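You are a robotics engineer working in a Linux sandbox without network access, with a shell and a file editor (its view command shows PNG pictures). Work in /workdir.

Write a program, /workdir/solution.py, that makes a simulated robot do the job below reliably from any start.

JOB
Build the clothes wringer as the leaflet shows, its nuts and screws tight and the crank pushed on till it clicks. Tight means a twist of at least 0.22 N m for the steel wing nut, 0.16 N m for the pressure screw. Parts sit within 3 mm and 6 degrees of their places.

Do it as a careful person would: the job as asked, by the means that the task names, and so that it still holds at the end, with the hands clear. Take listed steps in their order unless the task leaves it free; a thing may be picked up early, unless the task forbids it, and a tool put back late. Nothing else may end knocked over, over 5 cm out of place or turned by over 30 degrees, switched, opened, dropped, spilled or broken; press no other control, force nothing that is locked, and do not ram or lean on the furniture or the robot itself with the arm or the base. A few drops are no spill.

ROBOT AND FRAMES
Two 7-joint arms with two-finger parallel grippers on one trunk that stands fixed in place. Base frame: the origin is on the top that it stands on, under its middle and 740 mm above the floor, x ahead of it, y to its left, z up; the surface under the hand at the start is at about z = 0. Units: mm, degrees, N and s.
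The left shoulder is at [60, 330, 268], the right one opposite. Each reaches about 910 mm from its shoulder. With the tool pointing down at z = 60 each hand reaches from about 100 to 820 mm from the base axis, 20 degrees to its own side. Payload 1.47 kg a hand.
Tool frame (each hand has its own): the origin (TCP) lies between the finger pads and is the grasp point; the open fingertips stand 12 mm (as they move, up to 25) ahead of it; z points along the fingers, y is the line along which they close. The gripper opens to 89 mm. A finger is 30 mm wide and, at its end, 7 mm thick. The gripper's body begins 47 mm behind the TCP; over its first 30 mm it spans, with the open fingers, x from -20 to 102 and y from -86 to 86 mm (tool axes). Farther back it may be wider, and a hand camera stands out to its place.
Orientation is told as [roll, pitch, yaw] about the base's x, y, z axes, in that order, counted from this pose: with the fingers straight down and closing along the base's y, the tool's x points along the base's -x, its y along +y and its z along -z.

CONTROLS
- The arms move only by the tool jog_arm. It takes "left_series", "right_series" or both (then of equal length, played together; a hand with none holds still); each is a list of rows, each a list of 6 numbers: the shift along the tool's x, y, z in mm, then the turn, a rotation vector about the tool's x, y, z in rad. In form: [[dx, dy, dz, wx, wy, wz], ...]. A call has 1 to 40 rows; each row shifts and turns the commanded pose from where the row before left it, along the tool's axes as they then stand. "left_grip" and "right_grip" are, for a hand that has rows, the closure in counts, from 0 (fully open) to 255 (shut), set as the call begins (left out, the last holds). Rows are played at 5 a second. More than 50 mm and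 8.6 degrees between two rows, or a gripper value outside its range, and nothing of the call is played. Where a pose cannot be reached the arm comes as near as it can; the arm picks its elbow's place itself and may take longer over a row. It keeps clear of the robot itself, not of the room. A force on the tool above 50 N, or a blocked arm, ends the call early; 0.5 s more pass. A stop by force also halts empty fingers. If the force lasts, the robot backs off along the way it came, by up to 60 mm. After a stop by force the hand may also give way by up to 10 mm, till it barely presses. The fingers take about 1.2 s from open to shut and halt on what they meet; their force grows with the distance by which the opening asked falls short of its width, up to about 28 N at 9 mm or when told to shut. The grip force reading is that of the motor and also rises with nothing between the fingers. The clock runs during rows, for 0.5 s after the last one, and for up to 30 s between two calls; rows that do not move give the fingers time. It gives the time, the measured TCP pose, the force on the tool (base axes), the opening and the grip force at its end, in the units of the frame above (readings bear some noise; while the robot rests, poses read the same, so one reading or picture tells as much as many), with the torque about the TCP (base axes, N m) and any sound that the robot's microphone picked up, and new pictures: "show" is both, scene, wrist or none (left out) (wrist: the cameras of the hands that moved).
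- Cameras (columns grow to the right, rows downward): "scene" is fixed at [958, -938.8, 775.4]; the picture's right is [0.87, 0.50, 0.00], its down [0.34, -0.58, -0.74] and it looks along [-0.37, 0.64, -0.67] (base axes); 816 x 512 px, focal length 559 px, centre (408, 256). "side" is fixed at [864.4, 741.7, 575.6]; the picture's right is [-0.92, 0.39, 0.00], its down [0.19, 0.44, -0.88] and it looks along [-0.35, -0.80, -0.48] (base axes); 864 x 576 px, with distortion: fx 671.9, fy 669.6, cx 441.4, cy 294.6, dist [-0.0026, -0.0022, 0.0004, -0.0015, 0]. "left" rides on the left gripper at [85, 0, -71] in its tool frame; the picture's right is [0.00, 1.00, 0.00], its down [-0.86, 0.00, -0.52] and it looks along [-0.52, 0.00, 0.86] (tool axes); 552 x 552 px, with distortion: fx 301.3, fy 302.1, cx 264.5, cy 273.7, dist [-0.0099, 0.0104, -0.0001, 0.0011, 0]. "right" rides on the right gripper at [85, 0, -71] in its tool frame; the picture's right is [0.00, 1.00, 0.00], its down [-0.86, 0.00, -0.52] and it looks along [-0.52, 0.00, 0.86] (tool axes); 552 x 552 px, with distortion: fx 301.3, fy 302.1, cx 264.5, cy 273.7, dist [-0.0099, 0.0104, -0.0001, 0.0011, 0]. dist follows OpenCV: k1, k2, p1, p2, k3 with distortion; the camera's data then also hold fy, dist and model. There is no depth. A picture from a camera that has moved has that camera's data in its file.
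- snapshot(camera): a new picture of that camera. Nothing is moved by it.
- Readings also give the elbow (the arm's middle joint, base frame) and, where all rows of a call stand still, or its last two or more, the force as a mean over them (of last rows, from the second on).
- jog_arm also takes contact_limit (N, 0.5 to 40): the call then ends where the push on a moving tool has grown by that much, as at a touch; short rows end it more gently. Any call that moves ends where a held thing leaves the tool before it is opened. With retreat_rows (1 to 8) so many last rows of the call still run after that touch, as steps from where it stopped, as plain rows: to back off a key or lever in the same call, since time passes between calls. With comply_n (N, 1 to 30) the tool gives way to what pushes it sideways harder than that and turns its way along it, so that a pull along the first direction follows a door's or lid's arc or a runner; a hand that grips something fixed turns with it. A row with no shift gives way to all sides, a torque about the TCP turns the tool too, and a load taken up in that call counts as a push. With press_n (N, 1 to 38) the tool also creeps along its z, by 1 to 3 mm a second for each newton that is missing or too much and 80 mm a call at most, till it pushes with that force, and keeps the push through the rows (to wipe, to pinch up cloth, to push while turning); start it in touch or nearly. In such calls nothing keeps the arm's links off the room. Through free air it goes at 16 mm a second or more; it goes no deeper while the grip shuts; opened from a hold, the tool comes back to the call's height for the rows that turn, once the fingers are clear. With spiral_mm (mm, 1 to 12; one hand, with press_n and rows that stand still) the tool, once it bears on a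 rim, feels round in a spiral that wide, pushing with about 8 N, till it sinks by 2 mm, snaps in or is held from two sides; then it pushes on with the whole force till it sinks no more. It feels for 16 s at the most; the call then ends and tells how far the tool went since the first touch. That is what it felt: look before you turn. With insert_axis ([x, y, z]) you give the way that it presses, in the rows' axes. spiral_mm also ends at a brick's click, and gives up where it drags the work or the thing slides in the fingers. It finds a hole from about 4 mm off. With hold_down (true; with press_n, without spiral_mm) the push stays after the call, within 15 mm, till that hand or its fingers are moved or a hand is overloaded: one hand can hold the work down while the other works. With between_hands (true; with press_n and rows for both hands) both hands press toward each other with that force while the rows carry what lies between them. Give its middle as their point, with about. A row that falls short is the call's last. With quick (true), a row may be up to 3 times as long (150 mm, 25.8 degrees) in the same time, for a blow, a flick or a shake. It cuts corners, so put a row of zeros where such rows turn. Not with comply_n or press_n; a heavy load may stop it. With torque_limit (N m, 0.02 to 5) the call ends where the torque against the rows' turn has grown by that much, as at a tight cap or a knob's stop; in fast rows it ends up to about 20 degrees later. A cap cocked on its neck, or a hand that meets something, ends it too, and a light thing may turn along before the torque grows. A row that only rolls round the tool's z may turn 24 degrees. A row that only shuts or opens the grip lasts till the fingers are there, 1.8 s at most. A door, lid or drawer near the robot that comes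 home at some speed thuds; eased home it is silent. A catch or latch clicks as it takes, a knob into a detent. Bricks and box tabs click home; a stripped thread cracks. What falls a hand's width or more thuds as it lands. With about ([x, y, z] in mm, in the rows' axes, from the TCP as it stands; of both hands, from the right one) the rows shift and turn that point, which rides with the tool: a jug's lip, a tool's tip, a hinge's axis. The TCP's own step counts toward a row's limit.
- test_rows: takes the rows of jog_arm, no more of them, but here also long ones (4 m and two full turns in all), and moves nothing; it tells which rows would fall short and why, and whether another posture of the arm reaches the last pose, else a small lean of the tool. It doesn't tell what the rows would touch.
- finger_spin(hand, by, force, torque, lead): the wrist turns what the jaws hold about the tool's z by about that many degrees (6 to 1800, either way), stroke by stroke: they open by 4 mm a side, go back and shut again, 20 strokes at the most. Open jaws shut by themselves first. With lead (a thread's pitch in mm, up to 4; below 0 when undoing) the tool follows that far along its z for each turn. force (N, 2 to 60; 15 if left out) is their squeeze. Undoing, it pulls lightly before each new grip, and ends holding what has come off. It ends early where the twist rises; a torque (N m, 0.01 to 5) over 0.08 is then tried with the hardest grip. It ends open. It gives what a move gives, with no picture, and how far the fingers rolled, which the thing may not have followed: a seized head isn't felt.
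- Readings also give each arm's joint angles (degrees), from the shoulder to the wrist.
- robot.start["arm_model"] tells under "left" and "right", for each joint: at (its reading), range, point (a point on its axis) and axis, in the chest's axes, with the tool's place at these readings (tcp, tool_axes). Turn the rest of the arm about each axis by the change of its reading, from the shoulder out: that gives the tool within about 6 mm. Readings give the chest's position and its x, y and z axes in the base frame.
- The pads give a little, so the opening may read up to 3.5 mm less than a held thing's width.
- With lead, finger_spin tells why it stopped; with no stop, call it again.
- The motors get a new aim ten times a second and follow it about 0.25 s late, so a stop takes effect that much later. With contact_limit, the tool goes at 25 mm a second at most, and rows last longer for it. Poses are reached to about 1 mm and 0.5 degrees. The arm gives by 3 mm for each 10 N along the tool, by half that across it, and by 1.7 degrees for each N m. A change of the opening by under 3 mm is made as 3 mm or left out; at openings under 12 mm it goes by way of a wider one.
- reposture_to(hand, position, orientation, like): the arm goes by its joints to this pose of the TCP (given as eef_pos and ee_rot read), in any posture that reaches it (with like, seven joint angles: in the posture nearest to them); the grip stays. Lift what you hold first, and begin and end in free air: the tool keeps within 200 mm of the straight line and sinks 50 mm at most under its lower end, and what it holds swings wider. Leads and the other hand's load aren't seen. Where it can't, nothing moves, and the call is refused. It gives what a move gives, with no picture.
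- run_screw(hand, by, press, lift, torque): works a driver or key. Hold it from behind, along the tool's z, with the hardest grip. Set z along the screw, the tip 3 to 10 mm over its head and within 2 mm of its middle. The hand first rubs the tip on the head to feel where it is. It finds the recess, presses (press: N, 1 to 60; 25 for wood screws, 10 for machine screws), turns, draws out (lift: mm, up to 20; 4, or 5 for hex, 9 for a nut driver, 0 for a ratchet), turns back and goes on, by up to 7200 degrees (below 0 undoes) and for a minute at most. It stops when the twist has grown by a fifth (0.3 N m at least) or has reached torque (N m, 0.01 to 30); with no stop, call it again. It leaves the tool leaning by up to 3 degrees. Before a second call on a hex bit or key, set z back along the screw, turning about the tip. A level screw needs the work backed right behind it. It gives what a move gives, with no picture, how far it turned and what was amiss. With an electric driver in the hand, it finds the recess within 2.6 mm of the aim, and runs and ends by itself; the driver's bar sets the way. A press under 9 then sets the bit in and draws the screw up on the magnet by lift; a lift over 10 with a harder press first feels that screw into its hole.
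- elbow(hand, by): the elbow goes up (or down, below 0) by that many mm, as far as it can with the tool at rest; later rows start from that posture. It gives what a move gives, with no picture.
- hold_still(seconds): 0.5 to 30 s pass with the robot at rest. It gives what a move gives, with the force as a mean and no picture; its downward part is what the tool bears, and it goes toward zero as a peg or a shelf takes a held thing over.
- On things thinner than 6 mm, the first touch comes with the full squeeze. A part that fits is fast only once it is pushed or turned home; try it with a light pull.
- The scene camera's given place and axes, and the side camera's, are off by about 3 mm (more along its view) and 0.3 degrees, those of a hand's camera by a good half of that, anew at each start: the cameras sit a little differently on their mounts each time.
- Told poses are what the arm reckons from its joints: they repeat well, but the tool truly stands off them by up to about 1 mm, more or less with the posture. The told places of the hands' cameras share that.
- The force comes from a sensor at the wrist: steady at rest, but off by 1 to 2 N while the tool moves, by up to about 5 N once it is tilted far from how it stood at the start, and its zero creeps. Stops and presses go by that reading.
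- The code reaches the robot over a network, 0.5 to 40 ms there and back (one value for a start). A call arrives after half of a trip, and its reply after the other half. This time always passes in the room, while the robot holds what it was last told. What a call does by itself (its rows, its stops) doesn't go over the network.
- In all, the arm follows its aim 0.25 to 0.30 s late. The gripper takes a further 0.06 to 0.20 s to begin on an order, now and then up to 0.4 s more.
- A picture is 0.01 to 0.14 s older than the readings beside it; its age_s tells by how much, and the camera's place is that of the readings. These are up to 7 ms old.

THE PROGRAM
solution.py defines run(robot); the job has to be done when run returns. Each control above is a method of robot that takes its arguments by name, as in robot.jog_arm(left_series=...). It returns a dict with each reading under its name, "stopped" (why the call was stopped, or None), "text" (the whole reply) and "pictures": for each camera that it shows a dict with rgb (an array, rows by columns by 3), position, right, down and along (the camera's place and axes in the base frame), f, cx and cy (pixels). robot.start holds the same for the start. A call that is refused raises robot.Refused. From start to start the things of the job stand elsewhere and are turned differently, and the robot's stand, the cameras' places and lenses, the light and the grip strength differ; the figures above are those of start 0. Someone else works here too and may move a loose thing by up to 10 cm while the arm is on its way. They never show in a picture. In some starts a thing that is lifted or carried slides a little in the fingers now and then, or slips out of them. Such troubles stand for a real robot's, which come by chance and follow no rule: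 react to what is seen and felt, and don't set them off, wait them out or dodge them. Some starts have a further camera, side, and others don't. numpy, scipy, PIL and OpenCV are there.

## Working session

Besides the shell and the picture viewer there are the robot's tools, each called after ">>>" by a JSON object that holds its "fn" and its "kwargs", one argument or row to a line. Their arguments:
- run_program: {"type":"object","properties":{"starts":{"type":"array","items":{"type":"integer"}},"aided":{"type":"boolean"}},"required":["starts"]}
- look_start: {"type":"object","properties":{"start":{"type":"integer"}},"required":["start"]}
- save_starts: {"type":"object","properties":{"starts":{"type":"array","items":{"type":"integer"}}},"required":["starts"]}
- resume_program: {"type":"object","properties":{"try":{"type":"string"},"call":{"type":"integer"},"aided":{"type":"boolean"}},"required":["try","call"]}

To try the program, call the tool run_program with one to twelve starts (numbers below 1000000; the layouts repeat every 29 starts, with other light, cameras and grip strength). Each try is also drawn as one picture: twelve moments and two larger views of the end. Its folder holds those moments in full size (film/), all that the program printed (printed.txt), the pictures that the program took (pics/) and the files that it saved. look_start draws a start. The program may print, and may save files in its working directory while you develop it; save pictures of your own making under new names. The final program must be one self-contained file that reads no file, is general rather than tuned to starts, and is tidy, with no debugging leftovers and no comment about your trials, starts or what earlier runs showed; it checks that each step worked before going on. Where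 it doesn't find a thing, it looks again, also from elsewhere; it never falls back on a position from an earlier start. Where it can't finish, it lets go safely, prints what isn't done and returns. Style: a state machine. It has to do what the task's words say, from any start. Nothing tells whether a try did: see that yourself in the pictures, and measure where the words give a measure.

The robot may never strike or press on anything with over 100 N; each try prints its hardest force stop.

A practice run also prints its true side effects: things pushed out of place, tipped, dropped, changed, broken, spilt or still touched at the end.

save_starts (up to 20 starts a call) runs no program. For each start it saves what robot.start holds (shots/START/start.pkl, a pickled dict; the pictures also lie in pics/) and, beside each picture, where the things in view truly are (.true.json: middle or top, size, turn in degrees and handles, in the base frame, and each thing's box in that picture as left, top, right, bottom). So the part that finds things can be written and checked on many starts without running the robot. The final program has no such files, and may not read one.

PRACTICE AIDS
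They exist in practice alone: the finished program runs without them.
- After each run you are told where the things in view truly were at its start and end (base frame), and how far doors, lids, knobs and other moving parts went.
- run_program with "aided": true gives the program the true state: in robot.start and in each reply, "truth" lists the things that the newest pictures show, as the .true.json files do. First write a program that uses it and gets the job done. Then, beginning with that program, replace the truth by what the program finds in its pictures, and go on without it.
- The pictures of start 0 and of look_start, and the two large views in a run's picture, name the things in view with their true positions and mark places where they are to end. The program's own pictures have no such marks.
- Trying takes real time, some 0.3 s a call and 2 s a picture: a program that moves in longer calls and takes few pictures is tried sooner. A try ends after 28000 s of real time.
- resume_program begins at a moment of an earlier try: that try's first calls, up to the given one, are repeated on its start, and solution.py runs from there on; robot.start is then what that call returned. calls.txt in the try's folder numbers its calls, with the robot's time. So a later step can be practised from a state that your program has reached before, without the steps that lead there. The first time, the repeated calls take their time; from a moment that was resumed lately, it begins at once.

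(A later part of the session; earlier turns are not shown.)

```bash
cd /workdir/dev; cat p40_vision.py p50_arm.py
```

```text
# ---------------------------------------------------------------- pictures

# Each paint as ranges of log(red / green), log(green / blue) and brightness.
PAINTS = {
    'green': ((-0.8, -0.22), (0.05, 0.42), (20, 200)),
    'wood': ((-0.02, 0.22), (0.1, 0.48), (120, 300)),
    'white': ((-0.06, 0.12), (-0.06, 0.24), (90, 300)),
    'grey': ((-0.2, 0.06), (-0.2, 0.12), (40, 300)),
    'steel': ((-0.18, 0.14), (-0.25, 0.25), (50, 300)),
    'dark': ((-2.0, 2.0), (-2.0, 2.0), (0, 85)),
    'brass': ((-0.02, 0.24), (0.04, 1.5), (60, 300)),
    'brown': ((0.26, 0.55), (0.22, 0.75), (55, 235)),
    'orange': ((0.33, 0.7), (0.2, 0.65), (90, 300)),
    'red': ((0.45, 2.0), (-0.15, 0.2), (70, 300)),
    'blue': ((-0.9, -0.12), (-0.95, -0.22), (25, 300)),
}


def sample(image, pixels):
    spots = np.asarray(pixels, np.float32).reshape(-1, pixels.shape[-2], 2)
    values = cv2.remap(image, spots[..., 0], spots[..., 1], cv2.INTER_LINEAR)
    return values.reshape(pixels.shape[:-1] + image.shape[2:])


def edge_field(tone, blur, faint):
    """Edge directions as doubled angles, of length near 1 wherever the contrast is clear."""
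    smooth = cv2.GaussianBlur(tone, (0, 0), blur)
    gx, gy = (cv2.Sobel(smooth, cv2.CV_32F, *order, scale=blur / 8) for order in ((1, 0), (0, 1)))
    terms = np.dstack([np.sum(gx * gx - gy * gy, 2), np.sum(2 * gx * gy, 2), np.sum(gx * gx + gy * gy, 2)])
    terms = cv2.GaussianBlur(terms, (0, 0), 0.7 * blur)
    around = cv2.GaussianBlur(terms[..., 2], (0, 0), 1.5 * blur)
    field = terms[..., :2] / (0.6 * terms[..., 2] + 0.4 * around + faint ** 2)[..., None]
    return 1.3 * field - 0.8 * cv2.GaussianBlur(field, (0, 0), 3 * blur)


def balance(tangents):
    """Weights that keep a few short edges from being outvoted by many parallel ones."""
    weights = np.sum((unit(tangents) @ unit(tangents).T) ** 8, 1) ** -0.6
    return weights / weights.sum()


class View:
    """A hand camera's picture, freed of distortion, and where it was taken."""

    def __init__(self, picture, opening, mount, shift):
        left, _, right = np.linalg.svd(np.array([picture['right'], picture['down'], picture['along']]).T)
        self.told = shift @ pose(picture['position'], left @ right)
        self.pose, self.tool = self.told @ mount, self.told @ inverse(CAMERA)
        self.focal, self.centre = picture['f'], np.array([picture['cx'], picture['cy']]) - 0.5
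        lens, ideal = (np.array([[self.focal, 0, self.centre[0]], [0, fy, self.centre[1]], [0, 0, 1]])
                       for fy in (picture.get('fy', self.focal), self.focal))
        self.size = np.array(picture['rgb'].shape[1::-1])
        maps = cv2.initUndistortRectifyMap(lens, np.asarray(picture.get('dist', np.zeros(5)), float), None, ideal,
                                           tuple(map(int, self.size)), cv2.CV_32FC1)
        self.rgb = cv2.remap(np.asarray(picture['rgb'], np.float32), *maps, cv2.INTER_LINEAR,
                             borderMode=cv2.BORDER_REPLICATE)
        self.tone = np.sqrt(self.rgb * 255)
        self.smooth = cv2.GaussianBlur(self.tone, (0, 0), 0.7)
        self.hand = hand_shape(int(np.clip(round(opening), 0, 89)), whole=False)
        self.cache = {}

    def field(self, blur):
        if blur not in self.cache:
            self.cache[blur] = edge_field(self.tone, blur, 3.0)
        return self.cache[blur]

    def paint(self, name):
        """For each pixel, from 0 to 1, how well it agrees with a paint."""
        if name not in self.cache:
            smooth = cv2.GaussianBlur(self.rgb, (0, 0), 1.0) + 2
            red, green, blue = np.log(smooth).transpose(2, 0, 1)
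            measures = zip((red - green, green - blue, smooth.max(2)), PAINTS[name], (0.08, 0.1, 25))
            self.cache[name] = np.prod([np.clip(1 + np.minimum(value - low, high - value) / soft, 0, 1)
                                        for value, (low, high), soft in measures], 0).astype(np.float32)
        return self.cache[name]

    def pixels(self, local):
        return self.focal * local[..., :2] / np.maximum(local[..., 2:], 1.0) + self.centre

    def project(self, points):
        return self.pixels(apply(inverse(self.pose), points))

    def shows(self, points, others=()):
        """Which points lie in the picture with neither the hand nor the other things before them."""
        pixels = self.project(points)
        shown = (apply(inverse(self.pose), points)[:, 2] > 25) & np.all((pixels > 5) & (pixels < self.size - 6), 1)
        for (shape, where), margin in zip([(self.hand, self.tool), *others], itertools.chain([2.0], itertools.repeat(0.3))):
            if shown.any():
                into = inverse(where)
                shown[shown] = ~shape.blocks(apply(into, self.pose[:3, 3]), apply(into, points[shown]), margin)
        return shown

    def edges(self, shape, where, others=()):
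        """The shape's visible edge points and tangents, in its own axes."""
        eye = apply(inverse(where), self.pose[:3, 3])
        points, tangents = shape.seen(eye)
        shown = self.shows(apply(where, points), others)
        shown &= np.abs(np.sum(unit(points - eye) * unit(tangents), 1)) < 0.97
        return points[shown], tangents[shown]

    def agreement(self, points, tangents, poses, blur):
        """For each pose of a thing, how well the picture's edges run along its edges, at best 1."""
        local = inverse(self.pose) @ poses
        turned = local[:, :3, :3].transpose(0, 2, 1)
        spots, ways = points @ turned + local[:, None, :3, 3], tangents @ turned
        dx, dy = np.moveaxis(ways[..., :2] - spots[..., :2] / spots[..., 2:] * ways[..., 2:], -1, 0)
        field = sample(self.field(blur), self.pixels(spots))
        along = (field[..., 0] * (dy * dy - dx * dx) - 2 * field[..., 1] * dx * dy) / (dx * dx + dy * dy + 1e-9)
        return along @ balance(tangents)

    def colour(self, shape, where, others=()):
        """How well the picture shows the thing's paints where it would be."""
        points = apply(where, shape.inner)
        shown = self.shows(points, others)
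        if not shown.any():
            return 0.5
        pixels, paints = self.project(points[shown]), shape.paints[shown]
        shares = [sample(self.paint(paint), pixels[paints == paint]).mean() for paint in set(paints)]
        return float(np.prod(shares) ** (1 / len(shares)))

    def constraints(self, shape, where, reach, others=()):
        """Rows that tie small moves of the thing and of the camera to the edges found within reach (px)."""
        points, tangents = self.edges(shape, where, others)
        if len(points) < 6:
            return np.zeros((0, 12)), np.zeros(0)
        local = inverse(self.pose) @ where
        spots, ways = apply(local, points), tangents @ local[:3, :3].T
        slope = spots[:, :2] / spots[:, 2:]
        along = unit(ways[:, :2] - slope * ways[:, 2:])
        across = np.c_[-along[:, 1], along[:, 0]]
        steps = np.arange(-reach - 1, reach + 1.01, 0.5)
        line = self.pixels(spots)[:, None] + steps[:, None] * across[:, None]
        profile = sum(sample(self.smooth, line + shift * along[:, None]) for shift in (-1, 0, 1)) / 3
        contrast = np.linalg.norm(profile[:, 2:] - profile[:, :-2], axis=2)
        before, here, after = contrast[:, :-2], contrast[:, 1:-1], contrast[:, 2:]
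        peaks = np.where((here >= before) & (here > after), here * np.exp(-0.8 * (steps[2:-2] / reach) ** 2), 0)
        best = np.arange(len(points)), peaks.argmax(1)
        bend = np.minimum(before[best] - 2 * here[best] + after[best], -1e-6)
        offset = steps[2:-2][best[1]] + np.clip(0.25 * (before[best] - after[best]) / bend, -0.5, 0.5)
        weight = np.clip((np.where(peaks[best] > 0, here[best], 0) - 3) / 10, 0, 1)
        weight *= np.clip(1 - (offset / (reach + 0.5)) ** 2, 0, 1) ** 2 / (1 + (offset / max(0.5, reach / 3)) ** 2)
        weight = np.sqrt(weight * min(1.0, 60 / len(points))) / 0.5
        pull = self.focal / spots[:, 2:] * np.c_[across, -np.sum(across * slope, 1)]
        own = pull @ local[:3, :3]
        return np.c_[own, np.cross(points, own), -pull, -np.cross(spots, pull)] * weight[:, None], offset * weight


def spread(x, y, z, roll, pitch, yaw):
    """How uncertain a pose is along and about its own axes, from mm and degrees."""
    return np.r_[x, y, z, np.radians([roll, pitch, yaw])]


def twists(steps):
    poses = np.tile(np.eye(4), (len(steps), 1, 1))
    poses[:, :3, 3], poses[:, :3, :3] = steps[:, :3], Rotation.from_rotvec(steps[:, 3:]).as_matrix()
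    return poses


def align(views, shape, where, doubt, others=()):
    """Searches the poses about a guess for the one whose edges agree best with the pictures."""
    sights = []
    for view in views:
        points, tangents = view.edges(shape, where, others)
        every = len(points) // 120 + 1
        if len(points) >= 8:
            sights.append(functools.partial(view.agreement, points[::every], tangents[::every]))
    if not sights:
        return where
    found, random = [], np.random.default_rng(0)
    for stages in (((2.5, 1.0, 700), (2.5, 0.4, 300), (1.0, 0.2, 300), (1.0, 0.08, 200)),
                   ((1.0, 1.2, 2500), (1.0, 0.3, 700), (1.0, 0.1, 300))):
        parents = np.zeros((1, 6))
        for blur, scale, count in stages:
            steps = np.vstack([parents, parents[random.integers(len(parents), size=count)]
                               + random.normal(size=(count, 6)) * scale])
            poses = where @ twists(steps * doubt)
            scores = np.mean([agreement(poses, blur) for agreement in sights], 0) - 0.006 * np.sum(steps ** 2, 1)
            parents = steps[np.argsort(-scores)[:16]]
        found.append((scores.max(), poses[scores.argmax()]))
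    return max(found, key=lambda best: best[0])[1]


def refine(views, shape, where, prior, doubt, others=(), reaches=(2.5, 2.0, 1.5, 1.5)):
    """Fits a pose to the edges in the pictures, drawn toward a prior of the given doubt."""
    for reach in reaches:
        normal, right = np.diag(doubt ** -2.0), -untwist(inverse(prior) @ where) / doubt ** 2
        for view in views:
            rows, offsets = view.constraints(shape, where, reach, others)
            normal, right = normal + rows[:, :6].T @ rows[:, :6], right + rows[:, :6].T @ offsets
        where = where @ twist(np.linalg.solve(normal, right))
    return where


def likeness(view, shape, where, others=()):
    """From 0 to 1, how much the picture shows this thing at this pose; None if it is mostly out of sight."""
    points, tangents = view.edges(shape, where, others)
    if len(points) < np.clip(0.2 * len(shape.seen(apply(inverse(where), view.pose[:3, 3]))[0]), 8, 40):
        return None
    edges = float(view.agreement(points, tangents, where[None], 1.0)[0])
    return edges * (0.5 + 0.5 * view.colour(shape, where, others)) if len(shape.inner) else edges


def track(view, shape, guess, doubt, others=(), earlier=()):
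    """The pose near a guess at which a picture and earlier ones show the thing, and its likeness there."""
    views = [*earlier, view]
    where = refine(views, shape, align(views, shape, guess, doubt, others), guess, doubt, others)
    return where, likeness(view, shape, where, others) or 0.0


def calibrate(views, frame):
    """Fits a camera's seat on its hand together with the frame's pose, from pictures taken all round."""
    mount, level = np.zeros(6), flat(*frame[:2, 3], 0, yaw_of(frame))
    doubt = np.r_[spread(20, 20, 0.4, 0.1, 0.1, 5), spread(1.5, 1.5, 2.2, 0.2, 0.2, 0.2)]
    for view in views:
        view.pose = view.told
    seen = [track(view, FRAME, level, spread(4, 4, 2, 0.2, 0.2, 0.7))[0] for view in views]
    for reach in (2, 3, 2.5, 2, 2, 1.5, 1.5, 1.5):
        normal, right = np.diag(doubt ** -2.0), -np.r_[untwist(inverse(level) @ frame), mount] / doubt ** 2
        for view, where in zip(views, seen):
            rows, offsets = view.constraints(FRAME, where, reach)
            offsets = offsets + rows[:, :6] @ untwist(inverse(frame) @ where)
            normal, right = normal + rows.T @ rows, right + rows.T @ offsets
        step = np.linalg.solve(normal, right)
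        frame, mount = frame @ twist(step[:6]), mount + step[6:]
        seen = [frame] * len(views)
        for view in views:
            view.pose = view.told @ twist(mount)
    return twist(mount), frame


def sweep(view, shape, lying, centre, half_span, period, count):
    """Slides and turns the thing's outline over a top view of the table; gives the poses that agree best."""
    points, tangents = shape.seen(apply(inverse(lying), (0, 0, 1e4)))
    points, tangents = apply(lying, points), tangents @ lying[:3, :3].T
    lengths = np.linalg.norm(tangents[:, :2], axis=1)
    nearness = np.exp(-((points[:, 2, None] - points[:, 2]) / 6) ** 2)
    height = points[np.argmax(nearness @ lengths), 2]
    level = (lengths > 0.3) & (np.abs(points[:, 2] - height) < 12)
    weights = balance(tangents[level, :2]) * np.sqrt(lengths[level])
    points, tangents = points[level, :2] @ (1, 1j), unit(tangents[level, :2]) @ (1, 1j)
    inner = apply(lying, shape.inner)[:, :2] @ (1, 1j)
    radius = np.abs(points).max()
    cell = float(np.clip(radius / 16, 1.0, 2.5))
    size = cv2.getOptimalDFTSize(int(2 * (half_span + radius) / cell))
    axis = (np.arange(size) - size // 2) * cell
    ground = np.dstack([*np.meshgrid(centre[0] + axis, centre[1] + axis), np.full((size, size), height)])
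    pixels = view.project(ground)
    inside = cv2.erode(np.all((pixels > 2) & (pixels < view.size - 3), 2).astype(np.uint8), np.ones((7, 7)))
    field = edge_field(sample(view.smooth, pixels), 1.0, 4.0) * inside[..., None]
    layers = [(fft.fft2(field[..., 0] + 1j * field[..., 1]), points, -tangents ** 2 * weights / weights.sum(), 2)]
    for paint in set(shape.paints):
        mine = inner[shape.paints == paint]
        layers.append((fft.fft2(sample(view.paint(paint), pixels) - 1), mine, np.full(len(mine), 0.5 / len(inner)), 0))
    yaws = np.linspace(0, period, max(1, int(np.radians(period) * radius / (2.5 * cell))), endpoint=False)
    scores = np.empty((len(yaws), size, size), np.float32)
    for index, turn in enumerate(np.exp(1j * np.radians(yaws))):
        total = 0
        for spectrum, spots, weights, power in layers:
            stamp, cells = np.zeros((size, size), np.complex64), np.round(spots * turn / cell)
            np.add.at(stamp, (cells.imag.astype(int), cells.real.astype(int)), weights * turn ** power)
            total = total + spectrum * np.conj(fft.fft2(stamp))
        scores[index] = fft.ifft2(total).real
    scores[:, np.abs(axis) > half_span] = scores[:, :, np.abs(axis) > half_span] = -1
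    found, near = [], int(np.ceil(max(5.0, 0.15 * radius) / cell))
    for _ in range(count):
        index, row, column = np.unravel_index(scores.argmax(), scores.shape)
        found.append((float(scores[index, row, column]), flat(*ground[row, column, :2], 0, yaws[index]) @ lying))
        scores[np.abs(wrap(yaws - yaws[index], period)) < 25,
               max(row - near, 0):row + near + 1, max(column - near, 0):column + near + 1] = -1
    return found
# ---------------------------------------------------------------- the arms

class Setback(Exception):
    """A step did not work out as it should."""


def upright(position, yaw, pitch=0.0):
    """A tool pose with the fingers down, pitched so that the camera looks more steeply."""
    return pose(position, rot(Z, yaw) @ rot(Y, pitch) @ DOWN)


def lean_and_yaw(tool):
    """Splits a tool's orientation into its lean from straight down (rotation vector) and its yaw."""
    axis = np.cross(-Z, tool[:3, 2])
    lean = unit(axis) * np.arctan2(np.linalg.norm(axis), -tool[2, 2])
    return lean, yaw_of(Rotation.from_rotvec(-lean).as_matrix() @ tool[:3, :3] @ DOWN)


def paced(poses, pace, turn):
    """Takes poses from a finely drawn path at most `pace` mm and `turn` degrees apart, easing in and out."""
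    steps = np.array([untwist(inverse(a) @ b) for a, b in zip(poses, poses[1:])])
    effort = np.maximum(np.linalg.norm(steps[:, :3], axis=1) / pace,
                        np.degrees(np.linalg.norm(steps[:, 3:], axis=1)) / turn)
    marks = np.r_[0, np.cumsum(effort + 1e-9)]
    ramp = max(1.0, pace / 10)
    for count in itertools.count(1):
        speeds = np.minimum(1, np.minimum(np.arange(1, count + 1), np.arange(count, 0, -1)) / ramp)
        if speeds.sum() >= marks[-1] - 1e-6:
            break
    places = np.interp(np.cumsum(speeds) / speeds.sum() * marks[-1], marks, np.arange(len(marks)))
    indices = np.minimum(places.astype(int), len(steps) - 1)
    return [poses[i] @ twist(steps[i] * (place - i)) for i, place in zip(indices, places)]


def nearest(path, tool):
    """The pose on a path that lies nearest to the given one."""
    fine = [a @ twist(untwist(inverse(a) @ b) * share)
            for a, b in zip(path, path[1:]) for share in np.linspace(0, 1, 17)]
    return min(fine, key=lambda near: np.hypot(*gap(near, tool)))


class Chain:
    """An arm's joints, to tell beforehand whether and how it reaches a pose with its elbow up."""

    def __init__(self, model, chest):
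        self.at, self.limits = np.array(model['at']), np.array(model['range'])
        self.axes, self.points = unit(model['axis']) @ chest[:3, :3].T, apply(chest, model['point'])
        self.tool = chest @ pose(model['tcp'], np.array(model['tool_axes']).T)
        self.shoulder = self.points[0]

    def forward(self, angles):
        """The tool's pose, and each joint's axis and point."""
        turns = Rotation.from_rotvec(self.axes * np.radians(angles - self.at)[:, None]).as_matrix()
        moved, axes, points = np.eye(4), [], []
        for turn, axis, point in zip(turns, self.axes, self.points):
            axes.append(moved[:3, :3] @ axis)
            points.append(apply(moved, point))
            moved = moved @ pose(point - turn @ point, turn)
        return moved @ self.tool, np.array(axes), np.array(points)

    def links(self, angles):
        """The centres of balls, 40 mm in radius, that fill the wrist and the forearm."""
        _, axes, points = self.forward(angles)
        return points[5] - np.array([(0, -10), (0, 50), (55, 58), (110, 35), (172, 0)]) @ axes[4:6]

    def bearing(self, tool):
        """The direction of the wrist from the shoulder."""
        wrist = apply(tool, (0, 0, -247)) - self.shoulder
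        return float(np.degrees(np.arctan2(wrist[1], wrist[0])))

    def winding(self, tool):
        """How far the wrist is turned from its stop, from 0 to 360."""
        return (lean_and_yaw(tool)[1] - self.bearing(tool)) % 360

    def wound_yaw(self, tool):
        """The tool's yaw, counted so that going evenly between two values never crosses the wrist's stop."""
        return self.bearing(tool) + self.winding(tool)

    def stretch(self, tool):
        """How much of its length the arm needs."""
        wrist = apply(tool, (0, 0, -247)) - self.shoulder
        return float(np.hypot(np.hypot(*wrist[:2]) + 76 * tool[2, 2], wrist[2]) / 649)

    def solve(self, tool):
        """The joint angles for a pose, or None if it is out of reach or near a joint's stop."""
        if self.stretch(tool) > 0.965 or not 15 < self.winding(tool) < 345:
            return None
        angles = np.array([0.0, 15, 0, 85, 0, 70, 0])
        now, axes, _ = self.forward(angles)
        angles[0] = axes[0, 2] * (self.bearing(tool) - self.bearing(now))
        angles[6] = axes[6, 2] * (self.winding(tool) - self.winding(now))
        free = [0, 1, 3, 4, 5, 6]
        for _ in range(25):
            now, axes, points = self.forward(angles)
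            miss = np.r_[(tool - now)[:3, 3] / 300, Rotation.from_matrix(tool[:3, :3] @ now[:3, :3].T).as_rotvec()]
            if np.linalg.norm(miss) < 3e-3:
                within = np.all((angles > self.limits[:, 0] + 12) & (angles < self.limits[:, 1] - 12))
                return angles if within and angles[5] > 12 and abs(angles[4]) < 100 else None
            rates = np.c_[np.cross(axes, now[:3, 3] - points) / 300, axes][free].T
            step = np.degrees(np.linalg.solve(rates.T @ rates + 1e-4 * np.eye(6), rates.T @ miss))
            angles[free] += step * min(1.0, 25 / np.abs(step).max())
        return None


class Arm:
    """One arm with its gripper and camera.

    aim: the pose that it was last told.
    mount: how its camera is off from its given place.
    shift: what makes its readings agree with those of the other arm.
    load: the shape that it holds, and that shape's pose in the tool's axes.
    """

    def __init__(self, robot, side, readings):
        self.robot, self.side, self.readings = robot, side, readings
        chest = pose(readings['chest position'], np.array(readings['chest axes']).T)
        self.chain = Chain(readings['arm_model'][side], chest)
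        self.mount, self.shift, self.load = np.eye(4), np.eye(4), None
        self.aim, self.told_opening = self.pose, self.opening

    def read(self, name):
        return np.array(self.readings[f'{self.side}_{name}'], float)

    @property
    def pose(self):
        turn = Rotation.from_euler('xyz', self.read('ee_rot'), degrees=True).as_matrix()
        return self.shift @ pose(self.read('eef_pos'), turn @ DOWN)

    @property
    def opening(self):
        return float(self.read('grip_width'))

    @property
    def wrench(self):
        """Force and torque on the tool, in the base's axes."""
        averaged = f'{self.side}_mean force' in self.readings
        return np.r_[self.read('mean force' if averaged else 'ft_force'), self.read('wrist_torque')]

    def holds(self, width):
        return max(width - 4, width / 2) < self.opening < width + 2.5

    def rebase(self, shift):
        self.shift, self.aim = shift @ self.shift, shift @ self.aim

    def call(self, control, **arguments):
        reply = getattr(self.robot, control)(**arguments)
        for key in [key for key in self.readings if key.endswith('mean force')]:
            del self.readings[key]
        self.readings.update(reply)
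        return reply

    def play(self, poses, opening=None, rest=0, **options):
        """Goes through the poses and stays for `rest` rows; tells why it was stopped, if it was."""
        poses = list(poses) + [poses[-1] if len(poses) else self.aim] * rest
        if opening is not None:
            options[f'{self.side}_grip'], self.told_opening = closure(opening), opening
        for first in range(0, len(poses), 40):
            path = [self.aim] + poses[first:first + 40]
            rows = [np.round(untwist(inverse(a) @ b), 6).tolist() for a, b in zip(path, path[1:])]
            stopped = self.call('jog_arm', **{f'{self.side}_series': rows}, **options)['stopped']
            if stopped and "on the row's line" not in stopped:
                self.aim = self.pose
            else:
                self.aim = nearest(path, self.pose) if stopped else path[-1]
            if stopped:
                return stopped
        return None

    def way_to(self, goal, pace=30.0, turn=7.0, start=None):
        start = self.aim if start is None else start
        way = untwist(inverse(start) @ goal)
        return paced([start @ twist(way * share) for share in np.linspace(0, 1, 9)], pace, turn)

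    def line(self, goal, pace=30.0, turn=7.0, **options):
        return self.play(self.way_to(goal, pace, turn), **options)

    def move(self, goal, pace=30.0, **options):
        """Goes straight through free air."""
        stopped = self.line(goal, pace, **options)
        if stopped:
            raise Setback(f'the {self.side} arm was stopped: {stopped}')

    def grip(self, opening):
        """Opens or shuts the fingers on the spot and waits for them."""
        self.play([], opening, rest=2)

    def travel(self, goal, ceiling, opening=None):
        """Goes to a pose over everything in the way; ceiling(points) is the height that the points must keep."""
        start, body = self.aim, hand_shape(int(min(89, max(self.told_opening, self.opening, opening or 0)))).skin[::3]
        if self.load:
            body = np.vstack([body, apply(self.load[1], self.load[0].skin)])
        ends = [np.r_[end[:3, 3], lean_and_yaw(end)[0], self.chain.wound_yaw(end)] for end in (start, goal)]
        ways = np.linspace(*ends, 40)
        path = [pose(way[:3], Rotation.from_rotvec(way[3:6]).as_matrix() @ rot(Z, way[6]) @ DOWN) for way in ways]
        needs = np.array([way[2] + np.max(ceiling(spots) - spots[:, 2])
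                          for way, spots in zip(ways, (apply(tool, body) for tool in path))])
        stride = max(np.linalg.norm(ways[1, :2] - ways[0, :2]), 2 * abs(ways[1, 6] - ways[0, 6]), 0.5)
        apart = np.maximum(np.abs(np.arange(40)[:, None] - np.arange(40)) - 1, 0) * stride
        heights = np.maximum(ways[:, 2], np.max(needs - 1.5 * apart, 1))
        path = [start] + [shifted(tool, Z * (height - tool[2, 3])) for tool, height in zip(path, heights)] + [goal]
        stopped = self.play(paced(path, 36.0 if self.load else 48.0, 8.2), opening, rest=1)
        if not stopped and np.any(np.greater(gap(self.pose, goal), (2.5, 0.7))):
            self.play([], rest=2)
            self.aim = self.pose
            stopped = self.line(goal, rest=2)
        if stopped or np.any(np.greater(gap(self.pose, goal), (5, 2))):
            self.aim = self.pose
            raise Setback(f'the {self.side} arm did not arrive: {stopped or "it fell short"}')
        self.raise_elbow()

    def raise_elbow(self):
        """Keeps the elbow from drifting aside, where it would meet the wall or the leaflet."""
        angles = self.chain.solve(self.aim)
        sag = 0 if angles is None else self.chain.forward(angles)[2][3, 2] - self.read('elbow')[2]
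        if sag > 15:
            self.call('elbow', hand=self.side, by=float(sag))

    def unwind(self, goal):
        """Goes by its joints to a pose in free air, with the elbow up and the wrist unwound."""
        told = inverse(self.shift) @ goal
        orientation = Rotation.from_matrix(told[:3, :3] @ DOWN).as_euler('xyz', degrees=True)
        stopped = self.call('reposture_to', hand=self.side, position=told[:3, 3].tolist(),
                            orientation=orientation.tolist(), like=self.chain.solve(goal).tolist())['stopped']
        self.aim = self.pose if stopped else goal

    def look(self):
        picture = self.robot.snapshot(camera=self.side)['pictures'][self.side]
        return View(picture, self.opening, self.mount, self.shift)
```

```bash
cd /workdir/dev; cat p60_plan.py
```

```text
# ---------------------------------------------------------------- how parts are taken and where they go

@dataclass(eq=False)
class Grip:
    """The tool's pose in a part's axes, the part's width there, and how reluctantly the grip is chosen."""
    pose: np.ndarray
    width: float
    cost: float


def grips(closing, width, places, pitches=(0,), rolls=(0,)):
    """Grips closing along the part's x or y, for each (offset, fingertip height, cost), pitch and roll."""
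    aside, found = np.cross(Z, closing), []
    for (offset, height, cost), pitch, roll, sign in itertools.product(places, pitches, rolls, SIDES):
        for side, way in itertools.product(SIDES if offset else (1,), SIDES if pitch else (1,)):
            fingers = rot(closing, way * pitch) @ -Z
            axes = np.array([np.cross(sign * closing, fingers), sign * closing, fingers]).T
            tip = aside * side * offset + Z * (height + 15.5 * np.sin(np.radians(pitch)))
            tool = pose(rotation=rot(aside, roll)) @ pose(tip - fingers * fingertip(width), axes)
            hidden = offset and inverse(tool)[0, 3] < 0
            found.append(Grip(tool, width, cost + pitch / 12 + 0.6 * hidden))
    return found


def about(middles, found):
    """The same grips about other middles."""
    return [Grip(pose(middle) @ grip.pose, grip.width, grip.cost) for middle in middles for grip in found]


def crank_grips():
    """The crank is held by its arm, aslant, so that it can be turned from lying to hanging.

    Held from straight above, it can only be laid elsewhere.
    """
    aslant = [grip for along, pitch in ((32, 14), (32, 22), (32, 30), (34, 38), (36, 45))
              for grip in about([(0, along, 0)], grips(X, 10, [(0, -7, along / 30 - pitch / 12)], (pitch,)))]
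    return ([grip for grip in aslant if grip.pose[1, 2] > 0]
            + about([(0, 40, 0)], grips(X, 10, [(0, -6, 2)], rolls=(9, -9)))
            + about([(36, 70.3, 0)], grips(Y, 22, [(0, -6, 3)])))


@dataclass
class Kind:
    """A sort of thing: how many there are, how it lies and looks, and how it can be held."""
    count: int
    rests: tuple
    period: float
    usual: float
    doubt: np.ndarray
    grips: list

    @property
    def lyings(self):
        return [pose((0, 0, rest)) for rest in self.rests]


PAN_GRIPS = (grips(Y, 50, [(22, -1, 0), (22, 3.5, 1)], (0, 10)) + grips(Y, 50, [(0, 3.5, 2), (50, 3.5, 3)])
             + about([(0, side * 23.8, 0) for side in SIDES], grips(Y, 1.5, [(15, 0, 4), (15, 3.5, 5), (55, 3.5, 7)])))
ROLLER_GRIPS = (grips(Y, 40, [(22, -9, 0), (30, -9, 0.5), (0, -9, 0)], (0, 14))
                + grips(Y, 40, [(0, -5, 2), (25, -5, 2), (50, -7, 4)]))
BOARD_GRIPS = (grips(Y, 45.6, [(20, -7.5, 0), (0, -7.5, 0.3), (40, -7.5, 1)], rolls=(13.5, -13.5))
               + grips(Y, 44, [(0, -4.5, 1), (25, -4.5, 1.5), (0, -2.5, 2), (50, -3.5, 2.5), (80, -3.5, 4)]))
SADDLE_GRIPS = (grips(X, 33, [(15, -8, 0), (0, -8, 0.5)], (0, 12))
                + [grip for yaw in (0, 45, 90, 135) for grip in grips(rot(Z, yaw) @ X, 8, [(0, 3, 2), (10, 3, 3)])])
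BEARING_GRIPS = (grips(X, 33, [(15, 1, 0), (0, 1, 1)], (0, 12)) + grips(X, 33, [(15, 4.5, 2), (24, 1, 3)])
                 + grips(Y, 38, [(0, 1, 2), (15, 1, 3), (0, 4.5, 3)]))
SPRING_GRIPS = [grip for yaw in range(0, 180, 30)
                for grip in grips(rot(Z, yaw) @ X, 17.5, [(0, 17.5, 0.5 * bool(yaw % 90)), (9, 17.5, 3)])
                + grips(rot(Z, yaw) @ X, 17.5, [(10, 13, 3)], (25,))]
NUT_GRIPS = (grips(Y, 3.5, [(0, 11, 0), (0, 13.8, 2), (18, 13.8, 3)]) + grips(X, 36, [(0, 13.8, 3), (10, 13.8, 4)])
             + grips(Y, 3.5, [(14, 11, 4)], (25,)))
KINDS = {
    'frame': Kind(1, (0,), 180, 0.46, spread(12, 5, 0.7, 0.2, 0.2, 1.5), []),
    'beam': Kind(1, (22, 10), 180, 1.0, spread(5, 3, 2, 2, 0.7, 1),
                 grips(Y, 54, [(20, -5, 0), (0, -5, 0.3)], (0, 10)) + grips(Y, 54, [(0, -2, 2), (45, -5, 3)])),
    'board': Kind(2, (20, 8), 180, 0.88, spread(6, 4, 3, 7, 2, 1.5), BOARD_GRIPS),
    'bar': Kind(1, (20, 8), 180, 0.77, spread(5, 3, 2, 2, 0.7, 1),
                grips(Y, 32, [(20, -6, 0), (0, -6, 0.3), (0, -3, 1.5), (45, -4, 3)], (0, 10))),
    'crank roller': Kind(1, (24,), 360, 0.63, spread(6, 3, 1.5, 0.01, 0.7, 1), ROLLER_GRIPS),
    'plain roller': Kind(1, (24,), 180, 0.78, spread(6, 3, 1.5, 0.01, 0.7, 1), ROLLER_GRIPS),
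    'pan': Kind(1, (14,), 180, 0.55, spread(6, 3, 1.5, 1, 0.7, 1), PAN_GRIPS),
    'crank': Kind(1, (14.7,), 360, 0.6, spread(3, 3, 1, 1, 1, 2), crank_grips()),
    'saddle': Kind(2, (18,), 180, 0.41, spread(2.5, 2.5, 1, 1.5, 1.5, 5), SADDLE_GRIPS),
    'bearing': Kind(2, (14,), 180, 0.42, spread(2.5, 2.5, 1, 1.5, 1.5, 5), BEARING_GRIPS),
    'screw': Kind(2, (4,), 180, 0.42, spread(3, 3, 1, 1, 1, 6), grips(Y, 7.4, [(0, 36, 0)])),
    'nut': Kind(2, (4,), 180, 0.43, spread(2, 2, 1, 1, 1, 7), NUT_GRIPS),
    'spring': Kind(2, (4,), 1, 0.63, spread(2, 2, 1, 1, 1, 0.01), SPRING_GRIPS),
}


@dataclass
class Step:
    """A leaflet step for one part or, if it is not lasting, a step that only lays the part down.

    goals: the poses, in the frame's axes, at which the hand may leave the part.
    rims: how far out from there, along the way in, the part passes edges on which it can catch.
    play: by how much it may be off along x and y and still pass them.
    lands: how near to its goal it has to come before it bears on something.
    fall: from how high it may be let slide home where the hand can't follow it.
    twist, pitch: the torque that makes it tight, and how far it sinks with a turn.
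    """
    name: str
    kind: str
    goals: list
    rims: tuple
    play: tuple
    lands: float = 2.5
    fall: float = 0.0
    twist: float = 0.0
    pitch: float = 0.0
    lasting: bool = True

    @property
    def long(self):
        return bool(np.ptp(SHAPES[self.kind].corners) > 150)

    @property
    def aslant(self):
        return self.lasting and self.kind in ('board', 'crank')

    def axes(self, goal):
        """Turns the part's axes so that z points back along the way in; a tipped board comes in half as slanted."""
        if self.aslant and self.kind == 'crank':
            return pose(rotation=rot(Y, 90))
        return pose(rotation=rot(unit(np.cross(Z, goal[2, :3])), tilt_of(goal) / (2 if self.aslant else 1)))

    def before(self, goal, height):
        """A goal drawn back along the way in."""
        return goal @ pose(self.axes(goal)[:3, 2] * height)

    def standoff(self, tool):
        """From where the hand comes to a pose at the frame, and to where it leaves."""
        return tool @ pose((0, 0, -55)) if self.aslant else shifted(tool, Z * 25)


def turned(x, y, z, by):
    return [flat(x, y, z, yaw) for yaw in range(0, 360, by)]


def tipped_board(side):
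    """A board goes onto its pins tipped outward over the brackets' ends, to make room for the hand."""
    return [pose((0, side * 52.2, 72 + 15.8 * np.tan(np.radians(tip))), rot(X, -side * tip)) @ goal
            for tip in (20, 21, 22) for goal in turned(0, 0, 6, 180)]


def crank_at(x, swing=0):
    return pose((x, 0, 110), rot(X, swing - 90))


def laying_down(kind, place):
    return Step(kind, kind, [place], (22,), (2, 2), lands=6, lasting=False)


ENDS = (('right', -1), ('left', 1))
BEAM_SEAT = pose((0, 0, 192))
CRANK_ON, CRANK_HOME = 167.0, 162.0
STEPS = [
    Step('drip pan', 'pan', turned(0, 0, 22, 180), (172, 4), (2, 2)),
    *[Step(f'{name} bearing', 'bearing', turned(end * POST, 0, 66, 180), (128, 124.5), (0.8, 0.8), fall=80)
      for name, end in ENDS],
    Step('plain roller', 'plain roller', turned(0, 0, 70, 180), (134, 26, 11), (1.5, 1.2), lands=6),
    Step('crank roller', 'crank roller', turned(0, 0, 110, 360), (94, 88, 80, 74), (1.5, 0.8), lands=7),
    *[Step(f'{name} saddle', 'saddle', turned(end * POST, 0, 136.3, 180), (61.7, 57.7), (0.8, 0.6), fall=52)
      for name, end in ENDS],
    *[Step(f'{name} spring', 'spring', turned(end * POST, 0, 138, 30), (46,), (3, 3), fall=35)
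      for name, end in ENDS],
    Step('pressure bar', 'bar', turned(0, 0, 168.5, 180), (21.5,), (1, 0.6), lands=4),
    Step('top beam', 'beam', turned(0, 0, 192, 180), (24,), (0.7, 0.7), lands=3),
    *[Step(f'{name} wing nut', 'nut', turned(end * POST, -end * 20, 200, 30), (8,), (1, 1),
           lands=15, twist=0.22, pitch=1.0) for name, end in ENDS],
    *[Step(f'{name} pressure screw', 'screw', turned(end * 58, 0, 175, 30), (25, 8), (1, 1),
           lands=17, twist=0.16, pitch=1.25) for name, end in ENDS],
    *[Step(f'{name} feed board', 'board', tipped_board(side), (8,), (1, 1), lands=4.6)
      for name, side in (('near', 1), ('far', -1))],
    Step('crank', 'crank', [crank_at(CRANK_ON, swing) for swing in range(0, 33, 8)], (14.6, 11), (0.9, 0.9), lands=4),
]


@dataclass(eq=False)
class Thing:
    """Something that has been seen, in these views. Once it is built in, `seat` is its pose in the frame's axes."""
    kind: str
    pose: np.ndarray
    seat: np.ndarray = None
    views: tuple = ()

    @property
    def shape(self):
        return SHAPES[self.kind]


@dataclass
class Plan:
    """Which arm takes a part by which grip, opened how wide, to which goal, and how far above it lets go."""
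    arm: object
    grip: Grip
    opening: float
    goal: np.ndarray
    release: float


def clearance(shape, where, others):
    """The least gap between a shape and the others, negative where they overlap; at most 8 mm."""
    least = 8.0
    for other, there in others:
        for a, b, into in ((shape, other, inverse(there) @ where), (other, shape, inverse(where) @ there)):
            points = apply(into, a.skin)
            points = points[np.all((points > b.low - least) & (points < b.high + least), 1)]
            if len(points):
                least = min(least, float(b.depth(points).min()))
    return least


class Bench:
    """What is known of the table: the frame, the parts and the room around them.

    doubted: sightings that came to nothing.
    failed: poses of the tool at which a grip did not work out.
    """

    def __init__(self):
        self.frame, self.things, self.trays, self.doubted, self.failed = np.eye(4), [], {}, [], []

    def set_frame(self, frame):
        self.frame = frame
        for thing in self.things:
            if thing.seat is not None:
                thing.pose = frame @ thing.seat

    def loose(self, kind=None):
        return [thing for thing in self.things if thing.seat is None and kind in (None, thing.kind)]

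    def missing(self):
        kinds = [thing.kind for thing in self.things] + ['frame']
        return [kind for kind, sort in KINDS.items() if kinds.count(kind) < sort.count]

    def built(self, but=None):
        return [(thing.shape, thing.pose) for thing in self.things if thing.seat is not None and thing is not but]

    def wringer(self, but=None):
        return [(FRAME, self.frame)] + self.built(but)

    def solids(self, but=None):
        return [(FRAME, self.frame)] + [(thing.shape, thing.pose) for thing in self.things if thing is not but]

    def tray_solids(self):
        return [(LARGE_TRAY if side else SMALL_TRAY, where) for side, where in self.trays.items()]

    def ill_luck(self, tool):
        """A cost for gripping where, and as, it has failed before."""
        return sum(1 + (angle < 20) for distance, angle in (gap(tool, other) for other in self.failed) if distance < 15)

    def hidden(self, thing, eye):
        """The share of a thing's edges that the wringer hides from an eye."""
        points = apply(thing.pose, thing.shape.seen(apply(inverse(thing.pose), eye))[0])
        return float(np.mean(np.any([shape.blocks(apply(inverse(where), eye), apply(inverse(where), points), 0.3)
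                                     for shape, where in self.wringer(thing)], 0)))

    def add_tray(self, view, side, centre):
        """Fits a tray to the blue in a picture: a large one on either side, the small one ahead."""
        axis, shape = np.arange(-230.0, 231), LARGE_TRAY if side else SMALL_TRAY
        ground = np.dstack([*np.meshgrid(centre[0] + axis, centre[1] + axis), np.full((461, 461), 14.0)])
        blue, brush = (sample(view.paint('blue'), view.project(ground)) > 0.5).astype(np.uint8), np.ones((3, 3))
        blue = cv2.morphologyEx(cv2.morphologyEx(blue, cv2.MORPH_CLOSE, brush), cv2.MORPH_OPEN, brush)
        for outline in cv2.findContours(blue, cv2.RETR_EXTERNAL, cv2.CHAIN_APPROX_SIMPLE)[0]:
            middle, size, yaw = cv2.minAreaRect(outline)
            if np.allclose(sorted(size), sorted(2 * shape.high[:2]), atol=20):
                self.trays[side] = flat(*(np.add(centre, middle) - 230), 0, wrap(yaw, 90) + 180 * (side < 0))

    def leaflet(self, points):
        """The height of the room that is left to the leaflet on its stand, beside and behind the frame."""
        foot = min(self.frame[0, 3] - 110, 340)
        beside = (points[:, 1] > self.frame[1, 3] - 30) & (points[:, 0] > 90)
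        return np.where(beside, np.clip((foot - points[:, 0]) * 1.8, 0, 275), 0)

    def ceiling(self, points):
        """The height above which points can be moved about freely."""
        x, y, _ = np.abs(apply(inverse(self.frame), points)).T
        peak = max(where[2, 3] + shape.high[2] + (45 if shape is SHAPES['beam'] else 20)
                   for shape, where in self.wringer())
        top = np.where((x < 160) & (y < 55), peak, np.where((x < 250) & (y < 100), 135, 75))
        return np.maximum(top, self.leaflet(points + (-20, 20, 0)) + 15)

    def room_for(self, tool, opening, but, margin):
        """Whether the hand at this pose keeps clear of the table, the room and all parts but one."""
        hand = hand_shape(int(round(opening)))
        skin = apply(tool, hand.skin)
        if np.any(skin[:, 2] < self.leaflet(skin) + 1.5) or skin[:, 1].max() > self.frame[1, 3] + 620:
            return False
        return clearance(hand, tool, self.solids(but) + self.tray_solids()) > margin

    def reachable(self, arm, tool):
        """Whether the arm reaches a pose with its wrist and forearm clear of the wringer and the leaflet."""
        angles = arm.chain.solve(tool)
        if angles is None:
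            return False
        balls = arm.chain.links(angles)
        return (np.all(balls[:, 2] > self.leaflet(balls - X * 10))
                and all(shape.depth(apply(inverse(where), balls)).min() > 45 for shape, where in self.wringer()))

    def sightings(self, view, kinds, centre, half_span):
        """The likeliest poses of some kinds of thing in a picture, each with its likeness as a share of the usual."""
        found, others = [], self.wringer()
        for kind in kinds:
            sort, shape = KINDS[kind], SHAPES[kind]
            for lying in sort.lyings:
                for score, guess in sweep(view, shape, lying, centre, half_span, sort.period, 6):
                    if score > 0.1 and not self.leaflet(guess[None, :3, 3]) > 25:
                        where, likely = track(view, shape, guess, sort.doubt, others)
                        shown = np.mean(view.shows(apply(where, shape.skin), others))
                        doubts = sum(other.kind == kind and gap(other.pose, where)[0] < 12 for other in self.doubted)
                        likely *= min(1.0, 0.3 + shown) * 0.65 ** doubts / sort.usual
                        found.append((likely, Thing(kind, where, views=(view,))))
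        return found

    def measure(self, thing, view):
        """Fits a loose part to a new picture and, unless it has moved, to the earlier ones; gives its likeness."""
        sort, others = KINDS[thing.kind], self.solids(thing)
        alone, jointly = (track(view, thing.shape, thing.pose, sort.doubt, others, earlier)
                          for earlier in ((), thing.views))
        moved = alone[1] > jointly[1] + 0.2 * sort.usual
        where, likely = alone if moved else jointly
        if likely > 0.5 * sort.usual:
            thing.pose, thing.views = where, (view,) if moved else (*thing.views[-2:], view)
            self.settle(thing)
        return likely / sort.usual

    def settle(self, thing):
        """A part that is seen about level with the table, or a tray's floor, ribs or rim, is taken to lie on it."""
        shape, doubt = thing.shape, np.minimum(KINDS[thing.kind].doubt, spread(9, 9, 0.1, 0.1, 0.1, 9))

        def miss(level):
            return np.abs(apply(level, shape.corners) - apply(thing.pose, shape.corners))[:, 2].max()

        *levels, on_rim = (flat(*thing.pose[:2, 3], floor - shape.low[2], yaw_of(thing.pose))
                           for floor in (0, TRAY_FLOOR, TRAY_RIBS, TRAY_RIM))
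        levels = [level for level in levels if clearance(shape, shifted(level, Z), self.tray_solids()) > -0.5]
        level = min(levels or [on_rim], key=miss)
        if miss(level) < 3 + np.ptp(shape.corners) / 100 / len(thing.views) ** 2:
            thing.pose = refine(thing.views, shape, level, level, doubt, self.solids(thing), (4, 3, 2.5, 2))

    def review(self, view):
        """Forgets the loose parts that a picture no longer shows where they were."""
        for thing in self.loose():
            shown = np.mean(view.shows(apply(thing.pose, thing.shape.corners), self.wringer()))
            if shown > 0.9 and self.measure(thing, view) < 0.5:
                self.things.remove(thing)

    def take_in(self, sightings):
        """Adds the sightings that are still missing and overlap nothing known: clear ones and plain kinds first."""
        def rank(sighting):
            return sighting[0] < 0.75, list(KINDS).index(sighting[1].kind), -sighting[0]

        for likely, thing in sorted(sightings, key=rank):
            if thing.kind in self.missing() and likely > 0.6 and not self.occupied(thing):
                self.things.append(thing)
                self.settle(thing)

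    def occupied(self, thing):
        def within(a, here, b, there):
            points = apply(inverse(there) @ here, a.skin)
            inside = np.all((points[:, :2] > b.low[:2]) & (points[:, :2] < b.high[:2]), 1)
            return np.mean(inside & (b.depth(points) < 5))
        return any(max(within(thing.shape, thing.pose, *other), within(*other, thing.shape, thing.pose)) > 0.15
                   for other in self.solids(thing))


def strain(arm, tool):
    """How awkward a pose is: far out, across the table, leaning back toward the wall, or near the wrist's stop."""
    wound = arm.chain.winding(tool)
    across = max(0.0, -np.sign(arm.chain.shoulder[1]) * tool[1, 3])
    cramped = max(0.0, 460 - np.hypot(*(apply(tool, (0, 0, -247)) - arm.chain.shoulder)[:2])) * (arm.side == 'left')
    far = max(0.0, arm.chain.stretch(tool) - 0.8)
    return (far * 12) ** 2 + across / 200 + cramped / 60 + (abs(wound - 180) / 160) ** 4


def parting_opening(grip):
    return max(grip.width + 6, 13.0)


def hover(arm, tool):
    """Where the hand waits over a grip: drawn in toward the shoulder if the arm is nearly stretched."""
    above = shifted(tool @ pose((0, 0, -30)), Z * 70)
    inward = unit((arm.chain.shoulder - above[:3, 3]) * (1, 1, 0))
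    return shifted(above, inward * 650 * max(0.0, arm.chain.stretch(above) - 0.95))


def pick_opening(bench, arm, thing, grip):
    """The widest useful opening with which the hand gets at a part by this grip, or None."""
    tool = thing.pose @ grip.pose
    way = [tool, tool @ pose((0, 0, -30)), shifted(tool @ pose((0, 0, -30)), Z * 35), hover(arm, tool)]
    if tool[2, 2] > -0.55 or not all(bench.reachable(arm, at) for at in (way[0], way[-1])):
        return None
    for spare in (14, 10, 6) if bench.room_for(tool, grip.width, thing, 1.2) else ():
        opening = float(np.clip(grip.width + spare, 13, 88))
        if all(bench.room_for(at, opening, thing, 1.2) for at in way):
            return opening
    return None


def release_height(bench, arm, thing, grip, goal, step):
    """The least height above a goal at which the hand can let go of the part, or None."""
    def tool(height):
        return bench.frame @ step.before(goal, height) @ grip.pose

    def free(at, opening=parting_opening(grip)):
        return bench.room_for(at, opening, thing, 1.2)

    outside = step.standoff(tool(step.rims[0] + 4))
    if outside[2, 2] > -0.55 or not all(bench.reachable(arm, at) for at in (outside, tool(0))):
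        return None
    centred = grip.width < 10 and np.allclose(grip.pose[:2, 2:], 0)
    if step.twist and not (centred and 290 < arm.chain.winding(outside) < 335):
        return None
    for lift in np.arange(0, step.fall + 1, 1.0 if step.fall < 40 else 3.0):
        if free(tool(lift)):
            opening = grip.width if step.aslant else parting_opening(grip)
            clear = all(free(tool(height), opening) for height in np.arange(step.rims[0] + 6, lift, -15))
            return float(lift) if clear and free(outside) and free(shifted(outside, Z * 40)) else None
    return None


def make_plan(bench, arms, things, step):
    """The easiest way to take one of the parts straight to its place: the part and the plan, or None."""
    options = []
    for thing, arm, grip in itertools.product(things, arms, KINDS[step.kind].grips):
        cost = grip.cost + strain(arm, thing.pose @ grip.pose) + bench.ill_luck(thing.pose @ grip.pose)
        options += [(cost + strain(arm, bench.frame @ goal @ grip.pose) + tilt_of(inverse(step.goals[0]) @ goal) / 6,
                     thing, arm, grip, goal) for goal in step.goals]
    best, lowest, openings, releases = None, np.inf, {}, {}
    for cost, thing, arm, grip, goal in sorted(options, key=lambda option: option[0]):
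        if cost >= lowest:
            break
        taking, leaving = (thing, arm, grip), (arm, grip.width, *np.round(goal @ grip.pose, 2).flat)
        if taking not in openings:
            openings[taking] = pick_opening(bench, arm, thing, grip)
        if openings[taking] and leaving not in releases:
            releases[leaving] = release_height(bench, arm, thing, grip, goal, step)
        if openings[taking] and releases[leaving] is not None:
            cost += releases[leaving] / 25 + (grip.width + 14 - openings[taking]) / 6
            if cost < lowest:
                best, lowest = (thing, Plan(arm, grip, openings[taking], goal, releases[leaving])), cost
    return best


def resting_places(bench, kind):
    """Where a part can be laid down to be taken anew: on a tray's ribs or floor, or on the table."""
    shape, trays = SHAPES[kind], [(side, tray) for side, tray in sorted(bench.trays.items()) if side]
    foot, size = pose(-np.r_[(shape.low + shape.high)[:2] / 2, shape.low[2]]), np.ptp(shape.corners)
    yaws = (90, 270) if size > 150 else range(0, max(KINDS[kind].period, 90), 90)
    places = [flat(*(bench.frame[:2, 3] - (back, 200)), 0, yaw) for back in (150, 185) for yaw in yaws]
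    if kind == 'board':
        places = [tray @ flat(0, y, TRAY_RIBS, yaw) for side, tray in trays
                  for y in ((37, -32) if side > 0 else (100,)) for yaw in (0, 180)] + places
    elif size < 150:
        places = [tray @ flat(x, y, TRAY_FLOOR, yaw) for _, tray in trays for y in (38, -40)
                  for x in ((0, 45, -45) if size < 60 else (0,)) for yaw in yaws] + places
    return [place @ foot for place in places if clearance(shape, shifted(place @ foot, Z), bench.tray_solids()) > 0]


@contextlib.contextmanager
def supposing(thing, where):
    now, thing.pose = thing.pose, where
    yield
    thing.pose = now


def can_take(bench, arms, thing):
    return any(pick_opening(bench, arm, thing, grip) for arm in arms for grip in KINDS[thing.kind].grips)


def lay_aside(bench, arms, thing, helps):
    """A step that lays a part down where that helps, with the part and the plan; or None."""
    for place in sorted(resting_places(bench, thing.kind), key=lambda place: gap(place, thing.pose)[1] // 45):
        if clearance(thing.shape, place, bench.solids(thing)) > 5:
            step = laying_down(thing.kind, inverse(bench.frame) @ place)
            found = make_plan(bench, arms, [thing], step)
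            with supposing(thing, place):
                if found and helps():
                    return step, *found
    return None


def make_detour(bench, arms, things, step):
    """Lays one of the parts where it can be taken to its place, or else a neighbour out of the hand's way."""
    for thing in things:
        found = can_take(bench, arms, thing) and lay_aside(
            bench, arms, thing, lambda: make_plan(bench, arms, [thing], step))
        if found:
            return found
    for thing, other in itertools.product(things, bench.loose()):
        if other is not thing and other.kind != 'screw' and gap(thing.pose, other.pose)[0] < 160:
            with supposing(other, shifted(other.pose, -Z * 500)):
                hinders = can_take(bench, arms, thing)
            found = hinders and not can_take(bench, arms, thing) and lay_aside(
                bench, arms, other, lambda: can_take(bench, arms, thing))
            if found:
                return found
    return None
```

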